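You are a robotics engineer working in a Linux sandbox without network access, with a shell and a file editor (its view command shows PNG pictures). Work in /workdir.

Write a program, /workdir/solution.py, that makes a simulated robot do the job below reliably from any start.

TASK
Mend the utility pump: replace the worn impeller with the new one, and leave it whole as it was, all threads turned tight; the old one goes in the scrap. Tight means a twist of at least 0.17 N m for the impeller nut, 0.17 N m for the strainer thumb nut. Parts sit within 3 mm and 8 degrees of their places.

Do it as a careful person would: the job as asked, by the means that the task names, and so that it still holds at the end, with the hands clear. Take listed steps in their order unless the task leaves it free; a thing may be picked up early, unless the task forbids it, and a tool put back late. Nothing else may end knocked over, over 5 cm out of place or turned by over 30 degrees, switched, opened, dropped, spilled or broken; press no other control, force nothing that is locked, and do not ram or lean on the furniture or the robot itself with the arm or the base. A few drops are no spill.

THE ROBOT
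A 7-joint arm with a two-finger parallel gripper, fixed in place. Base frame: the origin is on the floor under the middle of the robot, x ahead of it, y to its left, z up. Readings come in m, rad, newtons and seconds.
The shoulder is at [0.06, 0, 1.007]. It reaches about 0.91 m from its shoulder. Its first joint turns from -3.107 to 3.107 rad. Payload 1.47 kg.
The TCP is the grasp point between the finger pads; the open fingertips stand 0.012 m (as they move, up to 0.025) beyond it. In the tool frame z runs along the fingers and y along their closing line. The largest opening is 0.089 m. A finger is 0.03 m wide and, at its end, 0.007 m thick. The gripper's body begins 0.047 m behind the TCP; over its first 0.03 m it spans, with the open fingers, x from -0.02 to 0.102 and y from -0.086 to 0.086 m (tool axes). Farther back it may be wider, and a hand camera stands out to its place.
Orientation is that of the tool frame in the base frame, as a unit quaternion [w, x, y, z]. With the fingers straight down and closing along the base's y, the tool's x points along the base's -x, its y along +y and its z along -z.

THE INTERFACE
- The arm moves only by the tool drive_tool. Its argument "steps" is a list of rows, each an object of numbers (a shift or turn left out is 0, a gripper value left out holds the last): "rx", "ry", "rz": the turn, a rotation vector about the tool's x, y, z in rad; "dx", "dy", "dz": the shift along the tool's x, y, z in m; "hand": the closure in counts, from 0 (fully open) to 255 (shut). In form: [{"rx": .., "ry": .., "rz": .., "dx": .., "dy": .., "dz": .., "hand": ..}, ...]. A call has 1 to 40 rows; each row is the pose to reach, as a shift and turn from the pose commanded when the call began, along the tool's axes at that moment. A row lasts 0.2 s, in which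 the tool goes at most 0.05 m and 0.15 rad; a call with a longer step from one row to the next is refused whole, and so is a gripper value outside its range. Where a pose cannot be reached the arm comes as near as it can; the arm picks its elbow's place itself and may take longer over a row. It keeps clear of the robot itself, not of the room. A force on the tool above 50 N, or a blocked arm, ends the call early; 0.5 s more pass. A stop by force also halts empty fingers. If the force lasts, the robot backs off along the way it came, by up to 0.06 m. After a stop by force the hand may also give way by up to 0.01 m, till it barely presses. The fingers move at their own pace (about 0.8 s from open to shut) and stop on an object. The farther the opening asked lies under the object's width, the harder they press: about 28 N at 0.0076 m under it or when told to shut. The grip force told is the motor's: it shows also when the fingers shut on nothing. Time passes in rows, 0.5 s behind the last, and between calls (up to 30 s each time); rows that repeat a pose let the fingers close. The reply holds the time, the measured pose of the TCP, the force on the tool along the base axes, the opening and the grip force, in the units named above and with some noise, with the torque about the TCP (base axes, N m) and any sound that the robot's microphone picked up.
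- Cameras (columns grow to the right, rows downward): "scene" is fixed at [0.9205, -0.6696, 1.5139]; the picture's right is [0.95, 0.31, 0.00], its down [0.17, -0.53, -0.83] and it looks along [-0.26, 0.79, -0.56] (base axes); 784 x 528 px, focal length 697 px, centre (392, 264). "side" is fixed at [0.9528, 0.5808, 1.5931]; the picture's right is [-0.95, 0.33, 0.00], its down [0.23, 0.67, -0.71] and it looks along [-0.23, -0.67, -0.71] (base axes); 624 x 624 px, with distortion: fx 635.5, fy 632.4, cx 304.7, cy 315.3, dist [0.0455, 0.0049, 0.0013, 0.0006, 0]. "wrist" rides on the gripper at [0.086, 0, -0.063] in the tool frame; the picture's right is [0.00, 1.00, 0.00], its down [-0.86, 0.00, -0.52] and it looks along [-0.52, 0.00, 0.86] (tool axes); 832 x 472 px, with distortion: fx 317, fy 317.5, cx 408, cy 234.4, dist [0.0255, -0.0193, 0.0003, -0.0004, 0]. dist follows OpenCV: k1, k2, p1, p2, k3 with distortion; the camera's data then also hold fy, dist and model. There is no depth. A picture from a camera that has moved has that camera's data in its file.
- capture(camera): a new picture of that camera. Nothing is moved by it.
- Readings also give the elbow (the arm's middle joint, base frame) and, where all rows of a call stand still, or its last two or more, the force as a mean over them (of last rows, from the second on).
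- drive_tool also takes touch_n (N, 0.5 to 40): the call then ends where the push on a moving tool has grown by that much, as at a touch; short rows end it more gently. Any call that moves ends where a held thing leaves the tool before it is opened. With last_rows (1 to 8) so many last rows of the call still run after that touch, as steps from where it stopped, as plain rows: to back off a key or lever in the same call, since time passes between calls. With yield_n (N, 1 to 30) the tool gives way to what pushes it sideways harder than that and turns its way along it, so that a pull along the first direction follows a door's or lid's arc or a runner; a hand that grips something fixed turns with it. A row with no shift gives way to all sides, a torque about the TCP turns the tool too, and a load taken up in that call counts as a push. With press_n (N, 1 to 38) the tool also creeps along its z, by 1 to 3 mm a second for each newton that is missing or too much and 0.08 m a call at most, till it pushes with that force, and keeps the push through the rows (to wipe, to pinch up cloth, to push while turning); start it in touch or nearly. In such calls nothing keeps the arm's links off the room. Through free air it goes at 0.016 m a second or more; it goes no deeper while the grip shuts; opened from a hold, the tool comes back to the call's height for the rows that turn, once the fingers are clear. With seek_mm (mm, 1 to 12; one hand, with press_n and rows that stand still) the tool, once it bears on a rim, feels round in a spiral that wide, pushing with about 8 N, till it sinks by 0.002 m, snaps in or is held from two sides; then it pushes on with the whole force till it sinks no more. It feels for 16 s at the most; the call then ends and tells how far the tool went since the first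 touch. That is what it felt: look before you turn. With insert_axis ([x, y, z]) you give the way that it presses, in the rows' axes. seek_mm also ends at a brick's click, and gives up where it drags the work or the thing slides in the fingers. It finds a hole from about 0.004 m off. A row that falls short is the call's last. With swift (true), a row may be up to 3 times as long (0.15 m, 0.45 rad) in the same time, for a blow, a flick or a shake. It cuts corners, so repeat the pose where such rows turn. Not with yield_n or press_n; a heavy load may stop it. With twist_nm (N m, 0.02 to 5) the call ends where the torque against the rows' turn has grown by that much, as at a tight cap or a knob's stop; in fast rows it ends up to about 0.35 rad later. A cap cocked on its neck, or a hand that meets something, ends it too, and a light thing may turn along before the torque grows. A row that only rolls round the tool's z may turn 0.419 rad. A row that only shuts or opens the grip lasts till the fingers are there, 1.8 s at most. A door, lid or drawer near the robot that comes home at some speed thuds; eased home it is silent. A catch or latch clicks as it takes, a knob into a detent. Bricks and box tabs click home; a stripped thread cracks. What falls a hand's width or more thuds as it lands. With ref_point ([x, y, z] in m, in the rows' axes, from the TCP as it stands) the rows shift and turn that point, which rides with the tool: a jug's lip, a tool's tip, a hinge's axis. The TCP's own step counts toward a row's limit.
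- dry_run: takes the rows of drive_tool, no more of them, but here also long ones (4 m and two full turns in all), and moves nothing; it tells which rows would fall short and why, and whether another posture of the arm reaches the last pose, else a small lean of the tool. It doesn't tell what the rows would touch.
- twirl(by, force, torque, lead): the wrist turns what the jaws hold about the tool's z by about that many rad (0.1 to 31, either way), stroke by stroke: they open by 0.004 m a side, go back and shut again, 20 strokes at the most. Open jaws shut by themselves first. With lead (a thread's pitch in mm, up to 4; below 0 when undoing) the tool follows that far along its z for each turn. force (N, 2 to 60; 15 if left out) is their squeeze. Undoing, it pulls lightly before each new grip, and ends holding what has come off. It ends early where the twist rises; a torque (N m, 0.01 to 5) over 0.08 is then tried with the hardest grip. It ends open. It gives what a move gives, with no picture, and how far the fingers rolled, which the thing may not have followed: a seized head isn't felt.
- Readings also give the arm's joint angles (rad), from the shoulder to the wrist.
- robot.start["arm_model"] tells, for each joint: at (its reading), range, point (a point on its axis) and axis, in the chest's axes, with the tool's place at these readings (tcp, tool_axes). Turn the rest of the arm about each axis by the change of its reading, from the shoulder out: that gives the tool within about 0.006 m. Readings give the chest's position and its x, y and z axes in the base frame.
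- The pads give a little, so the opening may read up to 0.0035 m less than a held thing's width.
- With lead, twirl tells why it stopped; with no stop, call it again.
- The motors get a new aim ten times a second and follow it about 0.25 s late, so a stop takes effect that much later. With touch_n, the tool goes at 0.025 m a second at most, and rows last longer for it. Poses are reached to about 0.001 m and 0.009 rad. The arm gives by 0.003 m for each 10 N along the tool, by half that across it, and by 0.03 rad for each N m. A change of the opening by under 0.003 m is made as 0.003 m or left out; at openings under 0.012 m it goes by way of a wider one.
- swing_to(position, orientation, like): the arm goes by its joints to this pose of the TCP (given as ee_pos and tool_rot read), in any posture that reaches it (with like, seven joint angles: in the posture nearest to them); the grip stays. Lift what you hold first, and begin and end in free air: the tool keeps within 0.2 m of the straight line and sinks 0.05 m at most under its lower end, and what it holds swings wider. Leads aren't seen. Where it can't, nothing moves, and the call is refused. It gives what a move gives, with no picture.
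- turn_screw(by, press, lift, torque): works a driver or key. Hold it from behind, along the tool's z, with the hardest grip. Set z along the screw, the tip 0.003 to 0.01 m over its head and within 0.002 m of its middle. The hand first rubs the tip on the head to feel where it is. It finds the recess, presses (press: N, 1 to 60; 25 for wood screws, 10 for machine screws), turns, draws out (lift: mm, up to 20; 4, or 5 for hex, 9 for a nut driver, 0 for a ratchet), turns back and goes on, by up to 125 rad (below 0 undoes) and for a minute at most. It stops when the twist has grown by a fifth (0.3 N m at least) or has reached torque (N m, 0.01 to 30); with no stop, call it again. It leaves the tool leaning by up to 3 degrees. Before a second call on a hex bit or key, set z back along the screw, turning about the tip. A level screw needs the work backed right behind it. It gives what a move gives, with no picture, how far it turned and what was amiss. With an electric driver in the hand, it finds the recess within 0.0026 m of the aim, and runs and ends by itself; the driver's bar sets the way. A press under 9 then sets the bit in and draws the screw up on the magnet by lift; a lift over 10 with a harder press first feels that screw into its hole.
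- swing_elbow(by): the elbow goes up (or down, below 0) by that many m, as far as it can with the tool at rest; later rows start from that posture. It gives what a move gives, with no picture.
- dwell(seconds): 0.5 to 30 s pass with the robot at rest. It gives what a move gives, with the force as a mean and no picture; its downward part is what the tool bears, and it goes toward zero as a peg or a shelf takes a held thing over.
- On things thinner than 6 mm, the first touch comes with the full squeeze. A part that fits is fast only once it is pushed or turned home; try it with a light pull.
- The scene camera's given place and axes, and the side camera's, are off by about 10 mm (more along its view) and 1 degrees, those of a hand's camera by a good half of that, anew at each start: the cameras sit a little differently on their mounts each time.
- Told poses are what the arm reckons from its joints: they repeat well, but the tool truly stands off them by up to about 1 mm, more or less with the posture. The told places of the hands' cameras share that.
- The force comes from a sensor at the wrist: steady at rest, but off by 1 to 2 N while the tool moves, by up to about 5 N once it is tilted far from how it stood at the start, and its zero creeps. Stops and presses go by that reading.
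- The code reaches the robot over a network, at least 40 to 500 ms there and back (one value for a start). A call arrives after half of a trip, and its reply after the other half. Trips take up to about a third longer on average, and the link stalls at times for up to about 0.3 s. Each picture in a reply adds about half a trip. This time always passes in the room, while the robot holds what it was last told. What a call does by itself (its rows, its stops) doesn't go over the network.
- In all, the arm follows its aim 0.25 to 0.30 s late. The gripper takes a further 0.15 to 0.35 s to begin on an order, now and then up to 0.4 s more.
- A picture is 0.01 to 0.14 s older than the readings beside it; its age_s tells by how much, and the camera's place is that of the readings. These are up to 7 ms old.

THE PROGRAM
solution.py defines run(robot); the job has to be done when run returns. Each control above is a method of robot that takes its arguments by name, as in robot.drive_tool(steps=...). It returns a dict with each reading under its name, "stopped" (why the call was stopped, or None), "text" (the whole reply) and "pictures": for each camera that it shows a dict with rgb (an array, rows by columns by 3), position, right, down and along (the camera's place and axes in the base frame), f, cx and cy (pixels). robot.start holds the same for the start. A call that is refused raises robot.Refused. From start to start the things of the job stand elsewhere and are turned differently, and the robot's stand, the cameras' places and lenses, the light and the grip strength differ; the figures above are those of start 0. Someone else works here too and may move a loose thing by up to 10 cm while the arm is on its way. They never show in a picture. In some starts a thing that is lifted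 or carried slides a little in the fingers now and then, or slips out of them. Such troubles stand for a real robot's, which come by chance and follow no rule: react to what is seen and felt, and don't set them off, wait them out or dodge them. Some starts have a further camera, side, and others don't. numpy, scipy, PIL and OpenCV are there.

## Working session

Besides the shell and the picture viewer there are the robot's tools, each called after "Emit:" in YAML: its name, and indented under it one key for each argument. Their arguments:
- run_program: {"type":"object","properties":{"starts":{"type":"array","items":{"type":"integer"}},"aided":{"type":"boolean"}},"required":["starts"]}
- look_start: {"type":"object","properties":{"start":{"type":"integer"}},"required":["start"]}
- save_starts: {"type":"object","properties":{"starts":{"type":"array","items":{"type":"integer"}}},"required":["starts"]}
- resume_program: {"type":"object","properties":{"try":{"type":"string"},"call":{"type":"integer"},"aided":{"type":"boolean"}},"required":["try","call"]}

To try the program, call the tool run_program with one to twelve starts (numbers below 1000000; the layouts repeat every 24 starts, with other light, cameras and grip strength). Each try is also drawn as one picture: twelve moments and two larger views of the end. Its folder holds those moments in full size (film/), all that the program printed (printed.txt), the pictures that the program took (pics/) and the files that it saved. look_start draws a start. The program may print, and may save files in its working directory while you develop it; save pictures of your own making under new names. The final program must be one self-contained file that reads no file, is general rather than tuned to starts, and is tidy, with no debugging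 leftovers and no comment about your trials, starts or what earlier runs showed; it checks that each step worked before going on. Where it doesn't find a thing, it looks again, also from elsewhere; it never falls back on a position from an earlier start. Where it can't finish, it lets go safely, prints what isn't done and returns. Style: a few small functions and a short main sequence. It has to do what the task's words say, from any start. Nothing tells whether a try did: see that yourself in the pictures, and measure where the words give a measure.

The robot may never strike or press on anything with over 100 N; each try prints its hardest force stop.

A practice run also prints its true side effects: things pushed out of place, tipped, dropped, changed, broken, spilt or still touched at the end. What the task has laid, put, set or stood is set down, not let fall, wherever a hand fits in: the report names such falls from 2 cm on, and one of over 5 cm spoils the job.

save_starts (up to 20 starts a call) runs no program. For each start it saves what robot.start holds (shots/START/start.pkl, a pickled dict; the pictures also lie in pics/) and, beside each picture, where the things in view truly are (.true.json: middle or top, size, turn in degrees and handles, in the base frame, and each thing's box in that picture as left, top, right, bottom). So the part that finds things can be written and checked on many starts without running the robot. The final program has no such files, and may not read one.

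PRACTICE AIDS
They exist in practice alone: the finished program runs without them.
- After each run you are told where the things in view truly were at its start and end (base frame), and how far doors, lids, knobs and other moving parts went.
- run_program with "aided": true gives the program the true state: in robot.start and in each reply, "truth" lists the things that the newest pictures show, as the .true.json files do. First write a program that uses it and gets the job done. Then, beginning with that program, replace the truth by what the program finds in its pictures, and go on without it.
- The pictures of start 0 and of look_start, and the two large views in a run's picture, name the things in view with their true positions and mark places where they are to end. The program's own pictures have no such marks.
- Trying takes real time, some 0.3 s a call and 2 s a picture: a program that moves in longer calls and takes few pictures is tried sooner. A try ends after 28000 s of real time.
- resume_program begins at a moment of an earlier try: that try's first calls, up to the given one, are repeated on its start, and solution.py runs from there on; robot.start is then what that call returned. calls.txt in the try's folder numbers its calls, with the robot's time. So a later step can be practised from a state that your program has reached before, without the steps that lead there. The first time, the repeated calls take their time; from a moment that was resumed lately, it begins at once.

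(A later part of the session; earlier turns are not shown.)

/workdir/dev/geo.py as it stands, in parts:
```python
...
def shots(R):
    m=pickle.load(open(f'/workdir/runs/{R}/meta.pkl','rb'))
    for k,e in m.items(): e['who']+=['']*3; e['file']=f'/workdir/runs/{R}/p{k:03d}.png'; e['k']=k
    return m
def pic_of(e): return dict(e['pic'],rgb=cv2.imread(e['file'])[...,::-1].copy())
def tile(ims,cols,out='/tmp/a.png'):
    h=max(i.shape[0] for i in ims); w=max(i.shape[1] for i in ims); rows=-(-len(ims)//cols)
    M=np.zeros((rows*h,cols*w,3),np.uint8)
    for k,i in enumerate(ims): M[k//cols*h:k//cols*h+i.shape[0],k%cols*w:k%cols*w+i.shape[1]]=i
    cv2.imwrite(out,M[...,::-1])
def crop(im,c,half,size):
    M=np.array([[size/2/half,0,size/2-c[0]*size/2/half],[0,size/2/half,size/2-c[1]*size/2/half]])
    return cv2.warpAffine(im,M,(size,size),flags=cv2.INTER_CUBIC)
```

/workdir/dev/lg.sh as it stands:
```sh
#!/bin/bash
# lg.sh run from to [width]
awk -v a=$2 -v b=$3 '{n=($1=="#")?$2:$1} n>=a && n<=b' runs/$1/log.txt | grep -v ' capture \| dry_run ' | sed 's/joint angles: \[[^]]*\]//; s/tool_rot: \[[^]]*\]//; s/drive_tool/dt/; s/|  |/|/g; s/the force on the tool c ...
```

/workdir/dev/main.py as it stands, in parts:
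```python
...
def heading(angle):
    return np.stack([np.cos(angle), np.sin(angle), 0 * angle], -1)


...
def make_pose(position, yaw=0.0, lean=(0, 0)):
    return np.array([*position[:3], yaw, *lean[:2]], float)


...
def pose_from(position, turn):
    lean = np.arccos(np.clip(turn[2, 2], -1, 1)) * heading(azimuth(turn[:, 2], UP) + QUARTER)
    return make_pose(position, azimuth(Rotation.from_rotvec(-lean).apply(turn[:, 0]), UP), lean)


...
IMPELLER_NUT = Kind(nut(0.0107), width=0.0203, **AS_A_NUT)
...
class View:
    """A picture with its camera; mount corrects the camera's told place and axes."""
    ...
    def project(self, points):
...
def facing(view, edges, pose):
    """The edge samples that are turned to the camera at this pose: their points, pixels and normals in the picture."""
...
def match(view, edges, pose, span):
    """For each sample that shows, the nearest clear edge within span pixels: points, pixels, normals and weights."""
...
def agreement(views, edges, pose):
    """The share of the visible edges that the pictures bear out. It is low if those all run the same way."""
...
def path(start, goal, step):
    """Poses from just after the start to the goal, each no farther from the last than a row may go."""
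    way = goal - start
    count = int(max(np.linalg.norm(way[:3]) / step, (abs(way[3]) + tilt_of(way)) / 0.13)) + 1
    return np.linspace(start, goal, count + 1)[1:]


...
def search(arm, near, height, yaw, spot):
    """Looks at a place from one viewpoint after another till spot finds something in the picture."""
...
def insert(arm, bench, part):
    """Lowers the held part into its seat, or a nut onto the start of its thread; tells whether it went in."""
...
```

```bash
cd /workdir; dev/lg.sh 034_start46 11 215 230 | grep -v 'move<travel\|move<rise<travel' | cut -c1-240 | head -130
```

```text
# 11 vanes [515.6, 330.8, 867.4] y0 t90@-110 true-est [-2.2, -2.2, -0.4] tilt 98
12 dt [impeller nut] move<rise<search<locate_tray  :: t: 967.8 | [0.524, 0.3534, 1.0007] | force: [-0.2, -0.9, 0.1] |  width: 0.0112 | force: 0.1 | 
13 dt [impeller nut] move<search<locate_tray<free_nut  :: t: 972.6 | [0.7284, 0.1777, 0.9986] | force: [-0.3, -0.1, -0.5] |  width: 0.0112 | force: 0.1 | 
# 17 confirm ok at [728.0, 177.0, 744.0] y90 t0@-90 :: 0.66 [728.6, 177.2, 744.0] y90 t0@-90 / 0.00 None true-est [-0.6, -0.2, 0.0] tilt 0
# 18 choose worn impeller cost 0.00 crowd 0.00 [728.6, 177.2, 785.5] y180 t0@-90 regrip None
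19 dt [worn impeller] set_fingers<reach_for<free_nut<handle  :: t: 981.5 | [0.7275, 0.1765, 0.9771] | force: [-0.1, -0.4, -0.1] |  width: 0.0384 | force: 0.1 | 
21 dt [worn impeller] feel<reach_for<free_nut  :: t: 984.0 | [0.7284, 0.1772, 0.8553] | force: [-0.4, -0.1, 0.1] |  width: 0.0384 | force: 0.0 | 
# 22 confirm ok at [728.6, 177.2, 744.0] y90 t0@-90 :: 0.66 [727.5, 176.9, 744.0] y90 t0@-90 / 0.00 None true-est [0.5, 0.1, 0.0] tilt 0
23 dt [worn impeller] feel<reach_for<free_nut  :: t: 987.0 | [0.7277, 0.1771, 0.8109] | force: [-0.1, -0.4, 0.4] |  width: 0.0384 | force: 0.1 | 
# 24 confirm ok at [727.5, 176.9, 744.0] y90 t0@-90 :: 0.54 [727.3, 176.9, 744.0] y90 t0@-90 / 0.00 None true-est [0.7, 0.1, 0.0] tilt 0
25 dt [worn impeller] feel<reach_for<free_nut  :: t: 989.2 | [0.7271, 0.1771, 0.7846] | force: [-0.1, -0.4, 0.5] |  width: 0.0384 | force: 0.1 | 
26 dt [worn impeller] set_fingers<take<free_nut<handle  :: t: 990.8 | [0.7273, 0.1771, 0.7851] | force: [0.2, -0.5, 0.8] |  width: 0.0204 | force: 28.0 | 
# 27 choose worn impeller cost 0.00 crowd 0.00 [283.8, 286.5, 780.7] y45 t0@-90 regrip None
30 dt [worn impeller] move<set_down<park  :: t: 998.4 | [0.2837, 0.2875, 0.8356] | force: [-0.4, -0.3, 0.2] |  width: 0.0204 | force: 27.9 | 
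31 dt [worn impeller] feel<set_down<park  :: t: 1001.7 | [0.2844, 0.2866, 0.781] | force: [-0.2, -0.4, 0.5] |  width: 0.0204 | force: 28.0 | stopped in row 2: touch
32 dt [worn impeller] set_fingers<set_down<park<free_nut  :: t: 1003.0 | [0.2843, 0.2865, 0.781] | force: [-0.2, -0.5, 0.4] |  width: 0.0384 | force: 0.0 | 
33 dt [worn impeller] move<rise<set_down<park  :: t: 1004.5 | [0.2836, 0.2859, 0.8509] | force: [-0.2, -0.6, 0.2] |  width: 0.0384 | force: 0.0 | 
# 34 confirm ok at [283.2, 286.4, 739.7] y-45 t0@90 :: 0.63 [284.2, 286.3, 739.7] y-46 t0@-90 / 0.00 None true-est [-0.2, -0.3, 0.3] tilt 0
# 35 choose new impeller cost 0.00 crowd 7.17 [523.7, 353.4, 895.2] y70 t0@-90 regrip None
38 dt [new impeller] feel<reach_for<free_nut  :: t: 1013.5 | [0.5237, 0.3533, 0.8945] | force: [0.1, -0.5, 0.4] |  width: 0.0384 | force: 0.1 | 
39 dt [new impeller] set_fingers<take<free_nut<handle  :: t: 1015.1 | [0.5237, 0.353, 0.8946] | force: [-0.5, -0.4, 0.3] |  width: 0.0204 | force: 27.6 | 
# 40 choose new impeller cost 0.05 crowd 0.00 [711.2, 159.8, 795.2] y46 t60@-134 regrip None
43 dt [new impeller] feel<tip_out<free_nut  :: t: 1027.7 | [0.728, 0.1772, 0.7885] | force: [0.0, -0.2, 0.0] |  width: 0.0204 | force: 27.6 | 
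44 dt [new impeller] feel<tip_out<free_nut  :: t: 1028.9 | [0.725, 0.1744, 0.7928] | force: [-0.7, -0.6, 0.0] |  width: 0.0204 | force: 27.9 | 
45 dt [new impeller] feel<tip_out<free_nut  :: t: 1030.0 | [0.7212, 0.1693, 0.7977] | force: [-0.1, -0.6, -0.4] |  width: 0.0204 | force: 27.8 | 
46 dt [new impeller] feel<tip_out<free_nut  :: t: 1031.2 | [0.7178, 0.1673, 0.8004] | force: [0.0, -0.6, 0.0] |  width: 0.0204 | force: 27.7 | 
47 dt [new impeller] feel<tip_out<free_nut  :: t: 1032.3 | [0.7154, 0.1634, 0.8011] | force: [-0.1, -0.8, -0.4] |  width: 0.0204 | force: 27.4 | 
48 dt [new impeller] feel<tip_out<free_nut  :: t: 1033.4 | [0.7126, 0.1619, 0.7998] | force: [0.0, -0.6, -0.2] |  width: 0.0204 | force: 28.3 | 
49 dt [new impeller] feel<tip_out<free_nut  :: t: 1035.9 | [0.7278, 0.1758, 0.8378] | force: [-0.1, -0.6, 0.2] |  width: 0.0204 | force: 28.1 | 
# 50 choose new impeller cost 0.00 crowd 0.00 [359.4, 549.8, 780.6] y45 t0@-90 regrip None
53 dt [new impeller] move<set_down<park<tip_out  :: t: 1043.9 | [0.3589, 0.5492, 0.8346] | force: [-0.4, -0.4, -0.1] |  width: 0.0204 | force: 27.9 | 
54 dt [new impeller] feel<set_down<park<tip_out  :: t: 1047.2 | [0.3591, 0.5504, 0.7836] | force: [-0.2, 0.1, 0.8] |  width: 0.0204 | force: 28.4 | stopped in row 2: touch
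55 dt [new impeller] set_fingers<set_down<park<tip_out  :: t: 1048.5 | [0.3591, 0.5504, 0.7836] | force: [-0.2, 0.0, 0.2] |  width: 0.0384 | force: 0.0 | 
56 dt [new impeller] move<rise<set_down<park  :: t: 1050.0 | [0.3594, 0.5503, 0.8506] | force: [0.2, -0.7, 0.3] |  width: 0.0384 | force: 0.1 | 
# 57 confirm ok at [359.5, 549.8, 739.7] y-45 t0@-270 :: 0.71 [358.9, 550.0, 739.7] y-75 t0@-90 / 0.00 None true-est [0.1, 0.0, 0.3] tilt 0
# 60 confirm NONE at [728.0, 177.0, 743.7] y46 t0@-90 :: 0.22 [726.6, 170.5, 743.7] y46 t0@-90 / 0.31 [728.9, 188.9, 754.4] y46 t91@-136 true-est [0.0, 0.0, 1.3] tilt 0
61 dt [impeller nut] set_fingers<hunt<locate<free_nut  :: t: 1060.1 | [0.7289, 0.1787, 0.9965] | force: [-0.5, -0.5, 0.5] |  width: 0.0868 | force: 0.1 | 
# 72 inspect impeller nut 0.35 at [621.5, 219.2, 754.0] -> [618.7, 223.1, 768.0] y46 t180@-90 :: 0.35 [618.7, 223.1, 768.0] y46 t180@-90 / 0.53 [616.8, 222.8, 741.8] y46 t5@-115 true-est [-2.7, -1.1, -14.0] tilt 0
# 80 inspect impeller nut 0.31 at [592.0, 323.1, 749.7] -> [611.9, 334.4, 763.7] y46 t180@-90 :: 0.31 [611.9, 334.4, 763.7] y46 t180@-90 / 0.32 [611.6, 334.3, 762.9] y46 t180@-90 true-est [4.1, -112.4, -9.7] tilt 0
# 87 inspect impeller nut 0.43 at [728.0, 177.0, 743.7] -> [740.8, 198.0, 757.7] y46 t180@-90 :: 0.43 [740.8, 198.0, 757.7] y46 t180@-90 / 0.46 [740.4, 198.6, 753.1] y46 t180@-90 true-est [-12.8, -21.0, 1.3] tilt 0
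# 99 inspect impeller nut 0.30 at [568.8, 210.6, 754.0] -> [565.8, 204.8, 754.0] y46 t0@-90 :: 0.30 [565.8, 204.8, 754.0] y46 t0@-90 / 0.50 [562.8, 211.7, 741.9] y46 t5@-48 true-est [-1.8, 6.2, -14.0] tilt 0
# 114 inspect impeller nut 0.53 at [508.5, 313.2, 869.7] -> [507.8, 312.8, 883.7] y46 t180@-90 :: 0.53 [507.8, 312.8, 883.7] y46 t180@-90 / 0.53 [507.8, 312.9, 883.4] y46 t180@-90 true-est [-0.8, 0.2, 0.3] tilt 180
# 115 choose impeller nut cost 2.34 crowd 0.00 [495.8, 309.4, 896.2] y16 t60@-164 regrip -26
116 dt [impeller nut] set_fingers<reach_for<free_nut<handle  :: t: 1191.2 | [0.5085, 0.3136, 0.9702] | force: [0.0, -0.5, 0.0] |  width: 0.0372 | force: 0.0 | 
118 dt [impeller nut] feel<reach_for<free_nut  :: t: 1195.9 | [0.4958, 0.3097, 0.966] | force: [-0.2, -0.5, 0.2] |  width: 0.0372 | force: 0.0 | 
# 119 confirm NONE at [507.8, 312.8, 883.7] y46 t180@-90 :: 0.70 [506.9, 313.6, 883.7] y46 t180@-90 / 0.77 [506.7, 313.5, 869.7] y46 t0@-90 true-est [-0.8, 0.2, 0.3] tilt 180
# 119 reach_for FALSE impeller nut
# 123 confirm ok at [507.8, 312.8, 883.7] y46 t180@-90 :: 0.62 [507.5, 313.1, 883.7] y46 t180@-90 / 0.53 [506.4, 314.3, 869.7] y46 t0@-90 true-est [-0.5, -0.1, 0.3] tilt 180
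# 124 choose impeller nut cost 2.34 crowd 0.00 [498.9, 304.2, 896.2] y46 t60@-134 regrip -26
127 dt [impeller nut] feel<reach_for<free_nut  :: t: 1211.2 | [0.4994, 0.3045, 0.9668] | force: [-0.5, -0.9, 0.0] |  width: 0.0372 | force: 0.0 | 
# 128 confirm NONE at [507.5, 313.1, 883.7] y46 t180@-90 :: 0.54 [507.0, 312.6, 883.7] y46 t180@-90 / 0.58 [506.9, 312.2, 869.7] y46 t0@-90 true-est [-0.5, -0.1, 0.3] tilt 180
# 128 reach_for FALSE impeller nut
# 132 confirm ok at [507.5, 313.1, 883.7] y46 t180@-90 :: 0.59 [507.4, 313.4, 883.7] y46 t180@-90 / 0.50 [505.9, 314.7, 869.7] y46 t0@-90 true-est [-0.4, -0.4, 0.3] tilt 180
# 133 choose impeller nut cost 2.34 crowd 0.00 [504.4, 301.4, 896.2] y76 t60@-104 regrip -26
135 dt [impeller nut] feel<reach_for<free_nut  :: t: 1224.0 | [0.5045, 0.3025, 0.9666] | force: [-0.6, -0.7, -0.1] |  width: 0.0372 | force: 0.1 | 
# 136 confirm NONE at [507.4, 313.4, 883.7] y46 t180@-90 :: 0.51 [507.7, 312.8, 883.7] y46 t180@-90 / 0.57 [507.6, 312.2, 869.7] y46 t0@-90 true-est [-0.4, -0.4, 0.3] tilt 180
# 136 reach_for FALSE impeller nut
# 139 confirm ok at [507.4, 313.4, 883.7] y46 t180@-90 :: 0.63 [507.2, 313.5, 883.7] y46 t180@-90 / 0.53 [506.0, 314.8, 869.7] y46 t0@-90 true-est [-0.2, -0.5, 0.3] tilt 180
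# 140 choose impeller nut cost 2.34 crowd 0.11 [510.6, 301.6, 896.2] y106 t60@-74 regrip -26
142 dt [impeller nut] feel<reach_for<free_nut  :: t: 1234.6 | [0.5105, 0.3005, 0.9648] | force: [-0.4, -0.5, 0.0] |  width: 0.0372 | force: 0.0 | 
# 143 confirm NONE at [507.2, 313.5, 883.7] y46 t180@-90 :: 0.57 [507.6, 312.8, 883.7] y46 t180@-90 / 0.61 [507.6, 312.4, 869.7] y46 t0@-90 true-est [-0.2, -0.5, 0.3] tilt 180
# 143 reach_for FALSE impeller nut
# 146 confirm ok at [507.2, 313.5, 883.7] y46 t180@-90 :: 0.53 [508.0, 313.2, 883.7] y46 t180@-90 / 0.49 [506.3, 314.3, 869.7] y46 t0@-90 true-est [-1.0, -0.2, 0.3] tilt 180
# 151 choose impeller nut cost 2.45 crowd 0.09 [501.5, 319.6, 898.2] y-44 t50@-224 regrip -35
154 dt [impeller nut] feel<reach_for<free_nut  :: t: 1249.4 | [0.5019, 0.3194, 0.9678] | force: [-0.3, -0.3, 0.5] |  width: 0.0372 | force: 0.0 | 
# 155 confirm NONE at [508.0, 313.2, 883.7] y46 t180@-90 :: 0.66 [507.7, 313.7, 883.7] y46 t180@-90 / 0.71 [507.4, 313.5, 869.7] y46 t0@-90 true-est [-1.0, -0.2, 0.3] tilt 180
# 155 reach_for FALSE impeller nut
# 159 confirm ok at [508.0, 313.2, 883.7] y46 t180@-90 :: 0.57 [507.2, 313.4, 883.7] y46 t180@-90 / 0.47 [513.4, 309.4, 880.4] y46 t89@-217 true-est [-0.2, -0.4, 0.3] tilt 180
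# 163 choose impeller nut cost 2.45 crowd 0.12 [516.0, 311.2, 898.2] y166 t50@-14 regrip -35
165 dt [impeller nut] feel<reach_for<free_nut  :: t: 1263.8 | [0.5153, 0.3104, 0.9683] | force: [0.2, -0.2, 0.1] |  width: 0.0372 | force: 0.1 | 
# 166 confirm NONE at [507.2, 313.4, 883.7] y46 t180@-90 :: 0.69 [508.7, 312.8, 883.7] y46 t180@-90 / 0.73 [508.6, 312.9, 869.7] y46 t0@-90 true-est [-0.2, -0.4, 0.3] tilt 180
# 166 reach_for FALSE impeller nut
# 170 confirm ok at [507.2, 313.4, 883.7] y46 t180@-90 :: 0.62 [507.4, 313.3, 883.7] y46 t180@-90 / 0.53 [506.1, 314.7, 869.7] y46 t0@-90 true-est [-0.4, -0.3, 0.3] tilt 180
# 174 choose impeller nut cost 2.59 crowd 0.00 [504.6, 311.7, 899.8] y211 t35@-149 regrip 50
176 dt [impeller nut] feel<reach_for<free_nut  :: t: 1275.0 | [0.5051, 0.3117, 0.9701] | force: [-0.2, -0.3, 0.3] |  width: 0.0372 | force: 0.0 | 
# 177 confirm ok at [507.4, 313.3, 883.7] y46 t180@-90 :: 0.51 [506.9, 312.7, 883.7] y46 t180@-90 / 0.43 [519.3, 318.6, 880.4] y46 t92@-154 true-est [0.1, 0.3, 0.3] tilt 180
178 dt [impeller nut] feel<reach_for<free_nut  :: t: 1277.9 | [0.5044, 0.3118, 0.9242] | force: [-0.1, -0.6, 0.3] |  width: 0.0372 | force: 0.1 | 
# 179 confirm ok at [506.9, 312.7, 883.7] y46 t180@-90 :: 0.51 [507.9, 313.3, 883.7] y46 t180@-90 / 0.42 [507.8, 312.7, 869.7] y46 t0@-90 true-est [-0.9, -0.3, 0.3] tilt 180
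180 dt [impeller nut] feel<reach_for<free_nut  :: t: 1280.0 | [0.505, 0.3117, 0.9] | force: [-0.3, -0.3, 0.1] |  width: 0.0372 | force: 0.0 | 
181 dt [impeller nut] set_fingers<take<free_nut<handle  :: t: 1281.4 | [0.5052, 0.3119, 0.9] | force: [0.0, -0.3, 0.3] |  width: 0.0204 | force: 27.7 | 
# 182 choose impeller nut cost 0.00 crowd 0.07 [643.7, 250.2, 768.2] y45 t50@-135 regrip None
186 dt [impeller nut] move<set_down<free_nut  :: t: 1291.5 | [0.644, 0.2501, 0.8241] | force: [0.1, 0.1, -0.2] |  width: 0.0204 | force: 28.1 | 
187 dt [impeller nut] feel<set_down<free_nut  :: t: 1294.9 | [0.6433, 0.2499, 0.7674] | force: [-0.2, 0.0, 0.5] |  width: 0.0204 | force: 27.6 | stopped in row 2: touch
188 dt [impeller nut] set_fingers<set_down<free_nut<handle  :: t: 1296.2 | [0.6433, 0.2499, 0.7673] | force: [-0.2, -0.2, 0.1] |  width: 0.0376 | force: 0.0 | 
189 dt [impeller nut] move<rise<set_down  :: t: 1297.8 | [0.6433, 0.2494, 0.838] | force: [0.0, -0.6, -0.3] |  width: 0.0376 | force: 0.0 | 
# 193 confirm NONE at [654.8, 261.7, 750.4] y122 t90@45 :: 0.22 [649.0, 254.8, 750.4] y122 t90@44 / 0.35 [651.5, 257.1, 753.7] y122 t180@-90 true-est [-15.7, -15.7, -3.4] tilt 0
194 dt [impeller nut] set_fingers<hunt<locate<free_nut  :: t: 1310.1 | [0.6544, 0.2617, 0.9692] | force: [0.0, -0.2, -0.2] |  width: 0.0872 | force: 0.1 | 
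# 204 inspect impeller nut 0.37 at [619.1, 223.8, 754.0] -> [618.9, 224.2, 754.0] y122 t0@-90 :: 0.37 [618.9, 224.2, 754.0] y122 t0@-90 / 0.52 [614.5, 222.9, 742.4] y122 t8@-45 true-est [-2.9, -2.2, -14.0] tilt 0
# 211 inspect impeller nut 0.66 at [643.8, 252.9, 739.7] -> [643.3, 252.6, 744.3] y122 t9@-38 :: 0.60 [644.5, 251.5, 739.7] y122 t0@-90 / 0.71 [643.3, 252.6, 744.3] y122 t9@-38 true-est [-0.2, -0.9, -4.2] tilt 0
# 212 choose impeller nut cost 1.11 crowd 0.00 [644.6, 254.9, 771.7] y-98 t16@-98 regrip -6
213 dt [impeller nut] set_fingers<reach_for<free_nut<handle  :: t: 1352.5 | [0.6433, 0.2526, 0.9986] | force: [-0.3, -0.4, -0.2] |  width: 0.0372 | force: 0.0 | 
```

```bash
cd /workdir; dev/lg.sh 034_start46 213 400 230 | grep  '^#\|take\|touch' | cut -c1-220 | head -90
```

```text
# 217 confirm ok at [643.3, 252.6, 744.3] y122 t9@-38 :: 0.65 [644.0, 248.1, 744.3] y122 t3@-105 / 0.55 [648.6, 261.5, 753.2] y122 t78@-108 true-est [0.1, 3.3, -4.3] tilt 0
# 219 confirm ok at [644.0, 248.1, 744.3] y122 t3@-105 :: 0.65 [643.1, 245.0, 744.3] y122 t2@68 / 0.56 [644.6, 250.4, 757.7] y122 t180@-90 true-est [0.9, 5.8, -4.3] tilt 0
221 dt [impeller nut] set_fingers<take<free_nut<handle  :: t: 1371.0 | [0.6449, 0.249, 0.7728] | force: [0.2, 0.0, 0.1] |  width: 0.0216 | force: 28.5 | 
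# 222 choose impeller nut cost 0.08 crowd 0.00 [661.6, 270.5, 768.9] y-105 t16@-105 regrip None
226 dt [impeller nut] feel<set_down<free_nut  :: t: 1378.0 | [0.6619, 0.2701, 0.7724] | force: [0.1, -0.2, 0.1] |  width: 0.0212 | force: 27.9 | stopped in row 2: touch
# 231 confirm NONE at [659.7, 266.7, 739.7] y120 t0@90 :: 0.55 [663.3, 272.7, 739.7] y120 t0@-90 / 0.45 [663.2, 272.5, 753.7] y120 t180@-90 true-est [2.3, 5.3, 0.3] tilt 0
# 242 inspect impeller nut 0.35 at [619.0, 224.0, 754.0] -> [619.0, 223.9, 754.0] y120 t0@-90 :: 0.35 [619.0, 223.9, 754.0] y120 t0@-90 / 0.49 [614.3, 222.4, 741.2] y120 t7@-20 true-est [-3.0, -1.9, -14.0] tilt 0
# 250 inspect impeller nut 0.61 at [661.8, 274.2, 739.7] -> [661.1, 272.5, 746.7] y120 t7@-12 :: 0.47 [662.1, 272.4, 739.7] y120 t0@-90 / 0.66 [661.1, 272.5, 746.7] y120 t7@-12 true-est [0.0, -0.4, -6.6] tilt 0
# 251 choose impeller nut cost 1.06 crowd 0.00 [656.4, 261.4, 772.9] y-117 t6@-117 regrip -6
# 256 confirm NONE at [661.1, 272.5, 746.7] y120 t7@-12 :: 0.64 [660.3, 267.1, 746.7] y120 t4@-195 / 0.56 [668.1, 280.0, 756.1] y120 t80@-124 true-est [0.0, -0.4, -6.6] tilt 0
# 256 reach_for FALSE impeller nut
# 259 confirm ok at [661.1, 272.5, 746.7] y120 t7@-12 :: 0.66 [663.5, 271.6, 746.7] y120 t8@-168 / 0.45 [672.6, 280.7, 756.1] y120 t84@-139 true-est [-0.5, 0.6, -6.6] tilt 0
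# 261 choose impeller nut cost 1.04 crowd 0.00 [651.8, 266.1, 772.7] y-153 t6@-153 regrip 3
# 264 confirm NONE at [663.5, 271.6, 746.7] y120 t8@-168 :: 0.68 [657.4, 271.0, 746.7] y120 t6@-85 / 0.55 [671.5, 276.1, 755.8] y120 t80@-156 true-est [-0.5, 0.6, -6.6] tilt 0
# 264 reach_for FALSE impeller nut
# 267 confirm ok at [663.5, 271.6, 746.7] y120 t8@-168 :: 0.66 [663.6, 271.4, 746.7] y120 t9@-161 / 0.44 [662.7, 271.5, 759.1] y120 t180@-90 true-est [-0.6, 0.9, -6.6] tilt 0
# 273 choose impeller nut cost 1.11 crowd 0.06 [660.3, 268.5, 775.1] y-131 t35@-131 regrip -26
# 276 confirm NONE at [663.6, 271.4, 746.7] y120 t9@-161 :: 0.58 [656.2, 264.8, 746.7] y120 t2@67 / 0.60 [660.9, 270.1, 759.1] y120 t180@-90 true-est [-0.6, 0.9, -6.6] tilt 0
# 276 reach_for FALSE impeller nut
# 279 confirm ok at [663.6, 271.4, 746.7] y120 t9@-161 :: 0.68 [663.6, 272.0, 746.7] y120 t9@-158 / 0.46 [663.0, 272.1, 759.1] y120 t180@-90 true-est [-0.6, 0.4, -6.6] tilt 0
# 289 choose impeller nut cost 1.11 crowd 0.19 [658.1, 268.2, 774.7] y37 t41@-143 regrip 32
# 294 confirm ok at [663.6, 272.0, 746.7] y120 t9@-158 :: 0.58 [661.8, 271.9, 746.7] y120 t2@-33 / 0.50 [662.8, 272.1, 759.0] y120 t180@-90 true-est [0.0, 0.2, -6.7] tilt 0
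# 296 confirm ok at [661.8, 271.9, 746.7] y120 t2@-33 :: 0.51 [662.3, 271.3, 746.7] y120 t3@-8 / 0.43 [663.6, 271.6, 760.3] y120 t180@-90 true-est [-0.7, 0.7, -6.7] tilt 0
298 dt [impeller nut] set_fingers<take<free_nut<handle  :: t: 1497.3 | [0.658, 0.2691, 0.7751] | force: [-0.4, -0.3, 0.1] |  width: 0.0212 | force: 28.3 | 
# 299 choose impeller nut cost 0.00 crowd 0.00 [655.9, 263.1, 769.4] y45 t41@-135 regrip None
303 dt [impeller nut] feel<set_down<free_nut  :: t: 1506.0 | [0.6558, 0.263, 0.7749] | force: [-0.3, -0.2, 0.3] |  width: 0.0204 | force: 28.2 | stopped in row 2: touch
# 309 confirm ok at [659.7, 266.7, 739.7] y135 t0@90 :: 0.60 [660.4, 266.5, 739.7] y135 t0@-90 / 0.49 [660.9, 267.1, 753.7] y135 t180@-90 true-est [-1.4, -0.5, 0.3] tilt 0
# 312 choose impeller nut cost 1.04 crowd 0.00 [660.4, 267.0, 769.7] y-90 t26@-90 regrip -26
# 315 confirm ok at [660.4, 266.5, 739.7] y135 t0@-90 :: 0.66 [659.0, 265.2, 739.7] y135 t0@-90 / 0.56 [659.1, 279.8, 750.4] y135 t84@-91 true-est [-0.0, 0.8, 0.3] tilt 0
# 317 confirm ok at [659.0, 265.2, 739.7] y135 t0@-90 :: 0.59 [659.0, 265.3, 739.7] y135 t0@-90 / 0.40 [659.7, 269.8, 753.7] y135 t180@-90 true-est [-0.0, 0.7, 0.3] tilt 0
319 dt [impeller nut] set_fingers<take<free_nut<handle  :: t: 1534.7 | [0.659, 0.2653, 0.7693] | force: [-0.4, -0.3, 0.3] |  width: 0.0204 | force: 28.0 | 
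# 320 choose impeller nut cost 0.07 crowd 0.00 [659.7, 266.2, 769.7] y-90 t25@-90 regrip None
324 dt [impeller nut] feel<set_down<free_nut  :: t: 1541.9 | [0.66, 0.2662, 0.7693] | force: [-0.8, -0.3, 0.4] |  width: 0.0204 | force: 27.7 | stopped in row 2: touch
# 329 confirm ok at [659.7, 266.7, 739.7] y135 t0@-90 :: 0.60 [661.3, 266.5, 739.7] y135 t0@-90 / 0.48 [672.5, 275.4, 750.4] y135 t82@-142 true-est [-1.3, -0.5, 0.3] tilt 0
# 332 choose impeller nut cost 1.04 crowd 0.00 [661.3, 267.0, 769.7] y-90 t25@-90 regrip -26
# 335 confirm ok at [661.3, 266.5, 739.7] y135 t0@-90 :: 0.64 [660.0, 266.9, 739.7] y135 t0@-90 / 0.53 [660.0, 281.3, 750.4] y135 t84@-90 true-est [0.0, -0.9, 0.3] tilt 0
# 337 confirm ok at [660.0, 266.9, 739.7] y135 t0@-90 :: 0.59 [660.4, 266.0, 739.7] y135 t0@-90 / 0.38 [664.4, 256.1, 750.4] y135 t92@-241 true-est [-0.4, -0.0, 0.3] tilt 0
339 dt [impeller nut] set_fingers<take<free_nut<handle  :: t: 1565.5 | [0.6604, 0.2658, 0.77] | force: [0.1, -0.5, 0.2] |  width: 0.0204 | force: 27.8 | 
# 340 choose impeller nut cost 0.07 crowd 0.00 [659.9, 266.4, 770.1] y-90 t25@-90 regrip None
344 dt [impeller nut] feel<set_down<free_nut  :: t: 1572.7 | [0.6604, 0.2666, 0.7698] | force: [-0.3, -0.2, 0.5] |  width: 0.0204 | force: 27.6 | stopped in row 2: touch
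# 349 confirm ok at [659.7, 266.7, 739.7] y135 t0@90 :: 0.58 [662.1, 268.3, 739.7] y135 t0@-90 / 0.51 [672.7, 276.9, 750.4] y135 t82@-141 true-est [-2.1, -1.3, 0.3] tilt 0
# 351 choose impeller nut cost 1.04 crowd 0.00 [662.1, 268.7, 769.7] y-90 t25@-90 regrip -26
# 354 confirm ok at [662.1, 268.3, 739.7] y135 t0@-90 :: 0.63 [660.7, 267.2, 739.7] y135 t0@-90 / 0.56 [663.3, 282.6, 750.4] y135 t87@-100 true-est [-0.7, -0.2, 0.3] tilt 0
# 356 confirm ok at [660.7, 267.2, 739.7] y135 t0@-90 :: 0.57 [660.3, 266.5, 739.7] y135 t0@-90 / 0.44 [661.3, 271.2, 753.7] y135 t180@-90 true-est [-0.3, 0.5, 0.3] tilt 0
358 dt [impeller nut] set_fingers<take<free_nut<handle  :: t: 1596.0 | [0.661, 0.2673, 0.7699] | force: [-0.2, -0.3, 0.2] |  width: 0.0204 | force: 27.5 | 
# 359 choose impeller nut cost 0.07 crowd 0.00 [660.7, 267.6, 770.8] y-90 t25@-90 regrip None
363 dt [impeller nut] feel<set_down<free_nut  :: t: 1603.2 | [0.6611, 0.2681, 0.77] | force: [-0.6, -0.4, 0.5] |  width: 0.0204 | force: 28.2 | stopped in row 2: touch
# 368 confirm ok at [659.7, 266.7, 739.7] y135 t0@90 :: 0.59 [661.4, 267.9, 739.7] y135 t0@-90 / 0.54 [671.7, 276.5, 750.4] y135 t79@-140 true-est [-1.4, 0.1, 0.3] tilt 0
# 370 choose impeller nut cost 1.04 crowd 0.00 [661.4, 268.4, 769.7] y-90 t26@-90 regrip -26
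# 373 confirm ok at [661.4, 267.9, 739.7] y135 t0@-90 :: 0.64 [660.4, 268.2, 739.7] y135 t0@-90 / 0.54 [660.6, 283.0, 750.4] y135 t85@-91 true-est [-0.4, -0.2, 0.3] tilt 0
# 375 confirm ok at [660.4, 268.2, 739.7] y135 t0@-90 :: 0.62 [660.2, 267.5, 739.7] y135 t0@-90 / 0.42 [660.7, 272.2, 753.7] y135 t180@-90 true-est [-0.2, 0.5, 0.3] tilt 0
377 dt [impeller nut] set_fingers<take<free_nut<handle  :: t: 1626.6 | [0.6609, 0.2682, 0.7695] | force: [-0.4, -0.4, 0.3] |  width: 0.0204 | force: 28.1 | 
# 378 choose impeller nut cost 0.07 crowd 0.00 [660.5, 267.7, 769.8] y-90 t25@-90 regrip None
382 dt [impeller nut] feel<set_down<free_nut  :: t: 1635.7 | [0.6609, 0.2679, 0.7694] | force: [-0.4, -0.3, 0.4] |  width: 0.0204 | force: 28.3 | stopped in row 2: touch
```

```bash
cd /workdir; python - <<'EOF'
import re,glob,numpy as np
up=[];inv=[]
for f in sorted(glob.glob('runs/017*/log.txt')+glob.glob('runs/03*/log.txt')):
    for l in open(f):
        m=re.match(r'# (\d+) confirm (\w+) at .*? t(\d+)@.*? :: ([\d.]+) \[.*?\] y\S+ t(\d+)@\S+ / ([\d.]+) \[.*?\] y\S+ t(\d+)@\S+ true-est \[(.*?)\] tilt (\d+)',l)
        if m:
            d=np.array(eval(m[8]))
            if np.hypot(*d[:2])>3: continue
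            bel,own,riv,rt,tt=int(m[3]),float(m[4]),float(m[6]),int(m[7]),int(m[9])
            if bel<5 and tt<5 and rt>170: up.append((round(own-riv,2),f.split('/')[1],m[1]))
            if bel>170 and tt>170 and rt<5: inv.append((round(own-riv,2),f.split('/')[1],m[1]))
print(len(up),sorted(up)[:25]); print(len(inv),sorted(inv))
EOF
```

```text
129 [(-0.02, '017_start46', '196'), (-0.01, '017_start28', '390'), (0.05, '017_start32', '363'), (0.06, '017_start38', '335'), (0.06, '017_start42', '270'), (0.08, '017_start28', '368'), (0.08, '017_start33', '294'), (0.08, '034_start46', '296'), (0.09, '017_start28', '366'), (0.1, '017_start33', '296'), (0.1, '017_start42', '316'), (0.11, '034_start46', '309'), (0.12, '017_start29', '283'), (0.12, '017_start29', '324'), (0.12, '017_start35', '61'), (0.12, '017_start42', '294'), (0.13, '017_start33', '90'), (0.13, '017_start38', '288'), (0.13, '034_start46', '356'), (0.14, '017_start28', '282'), (0.14, '017_start29', '75'), (0.14, '017_start35', '311'), (0.14, '033_start27', '196'), (0.15, '017_start32', '338'), (0.15, '017_start35', '287')]
16 [(-0.07, '034_start46', '119'), (-0.06, '034_start46', '136'), (-0.05, '034_start46', '155'), (-0.04, '034_start46', '128'), (-0.04, '034_start46', '143'), (-0.04, '034_start46', '166'), (-0.01, '033_start27', '140'), (0.04, '034_start46', '146'), (0.09, '034_start46', '123'), (0.09, '034_start46', '132'), (0.09, '034_start46', '170'), (0.09, '034_start46', '179'), (0.1, '034_start46', '139'), (0.19, '033_start27', '151'), (0.24, '033_start27', '125'), (0.26, '033_start27', '153')]
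```

```bash
cd /workdir/dev; cat > t_insp.py <<'EOF'
import sys,re; sys.path.insert(0,'.')
from geo import *
import main as m
run='034_start46'; M=shots(run)
mount=np.array(eval(re.search(r'mount (\[.*?\])',open('/workdir/runs/017_start46/log.txt').read())[1]))/1000
def view(e):
    p=pic_of(e); r=e['read']
    turn=Rotation.from_quat(np.roll(r['tool_rot'],-1)).as_matrix()@m.HAND_TO_TOOL
    return m.View(p,mount,(m.pose_from(np.array(r['ee_pos']),turn),r['grip_width']))
ks=[k for k in M if 243<=k<=250]; print(ks,[M[k]['who'][:3] for k in ks])
V=[view(M[k]) for k in ks][-3:]
ims=[]
for pose in (None,m.make_pose((.6611,.2721,.7400)),m.make_pose((.6611,.2725,.7467),0,0.12*m.heading(np.radians(78)))):
    for v in V:
        c=v.project(np.array([.6611,.2721,.747])); im=crop(v.picture['rgb'],c,40,400)
        if pose is not None:
            pts,px,n=m.facing(v,m.IMPELLER_NUT.edges,pose)
            for q in px: cv2.circle(im,tuple(np.rint((q-c)*5+200).astype(int).tolist()),1,(255,0,0),-1)
        ims.append(im)
    if pose is not None: print([round(m.agreement([v],m.IMPELLER_NUT.edges,pose),2) for v in V])
tile(ims,3)
EOF
python t_insp.py
```

```text
[245, 248, 250] [['look', 'look_at', 'inspect'], ['look', 'look_at', 'inspect'], ['look', 'look_at', 'inspect']]
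[np.float64(0.07), np.float64(0.16), np.float64(0.39)]
[np.float64(0.29), np.float64(0.21), np.float64(0.25)]
```

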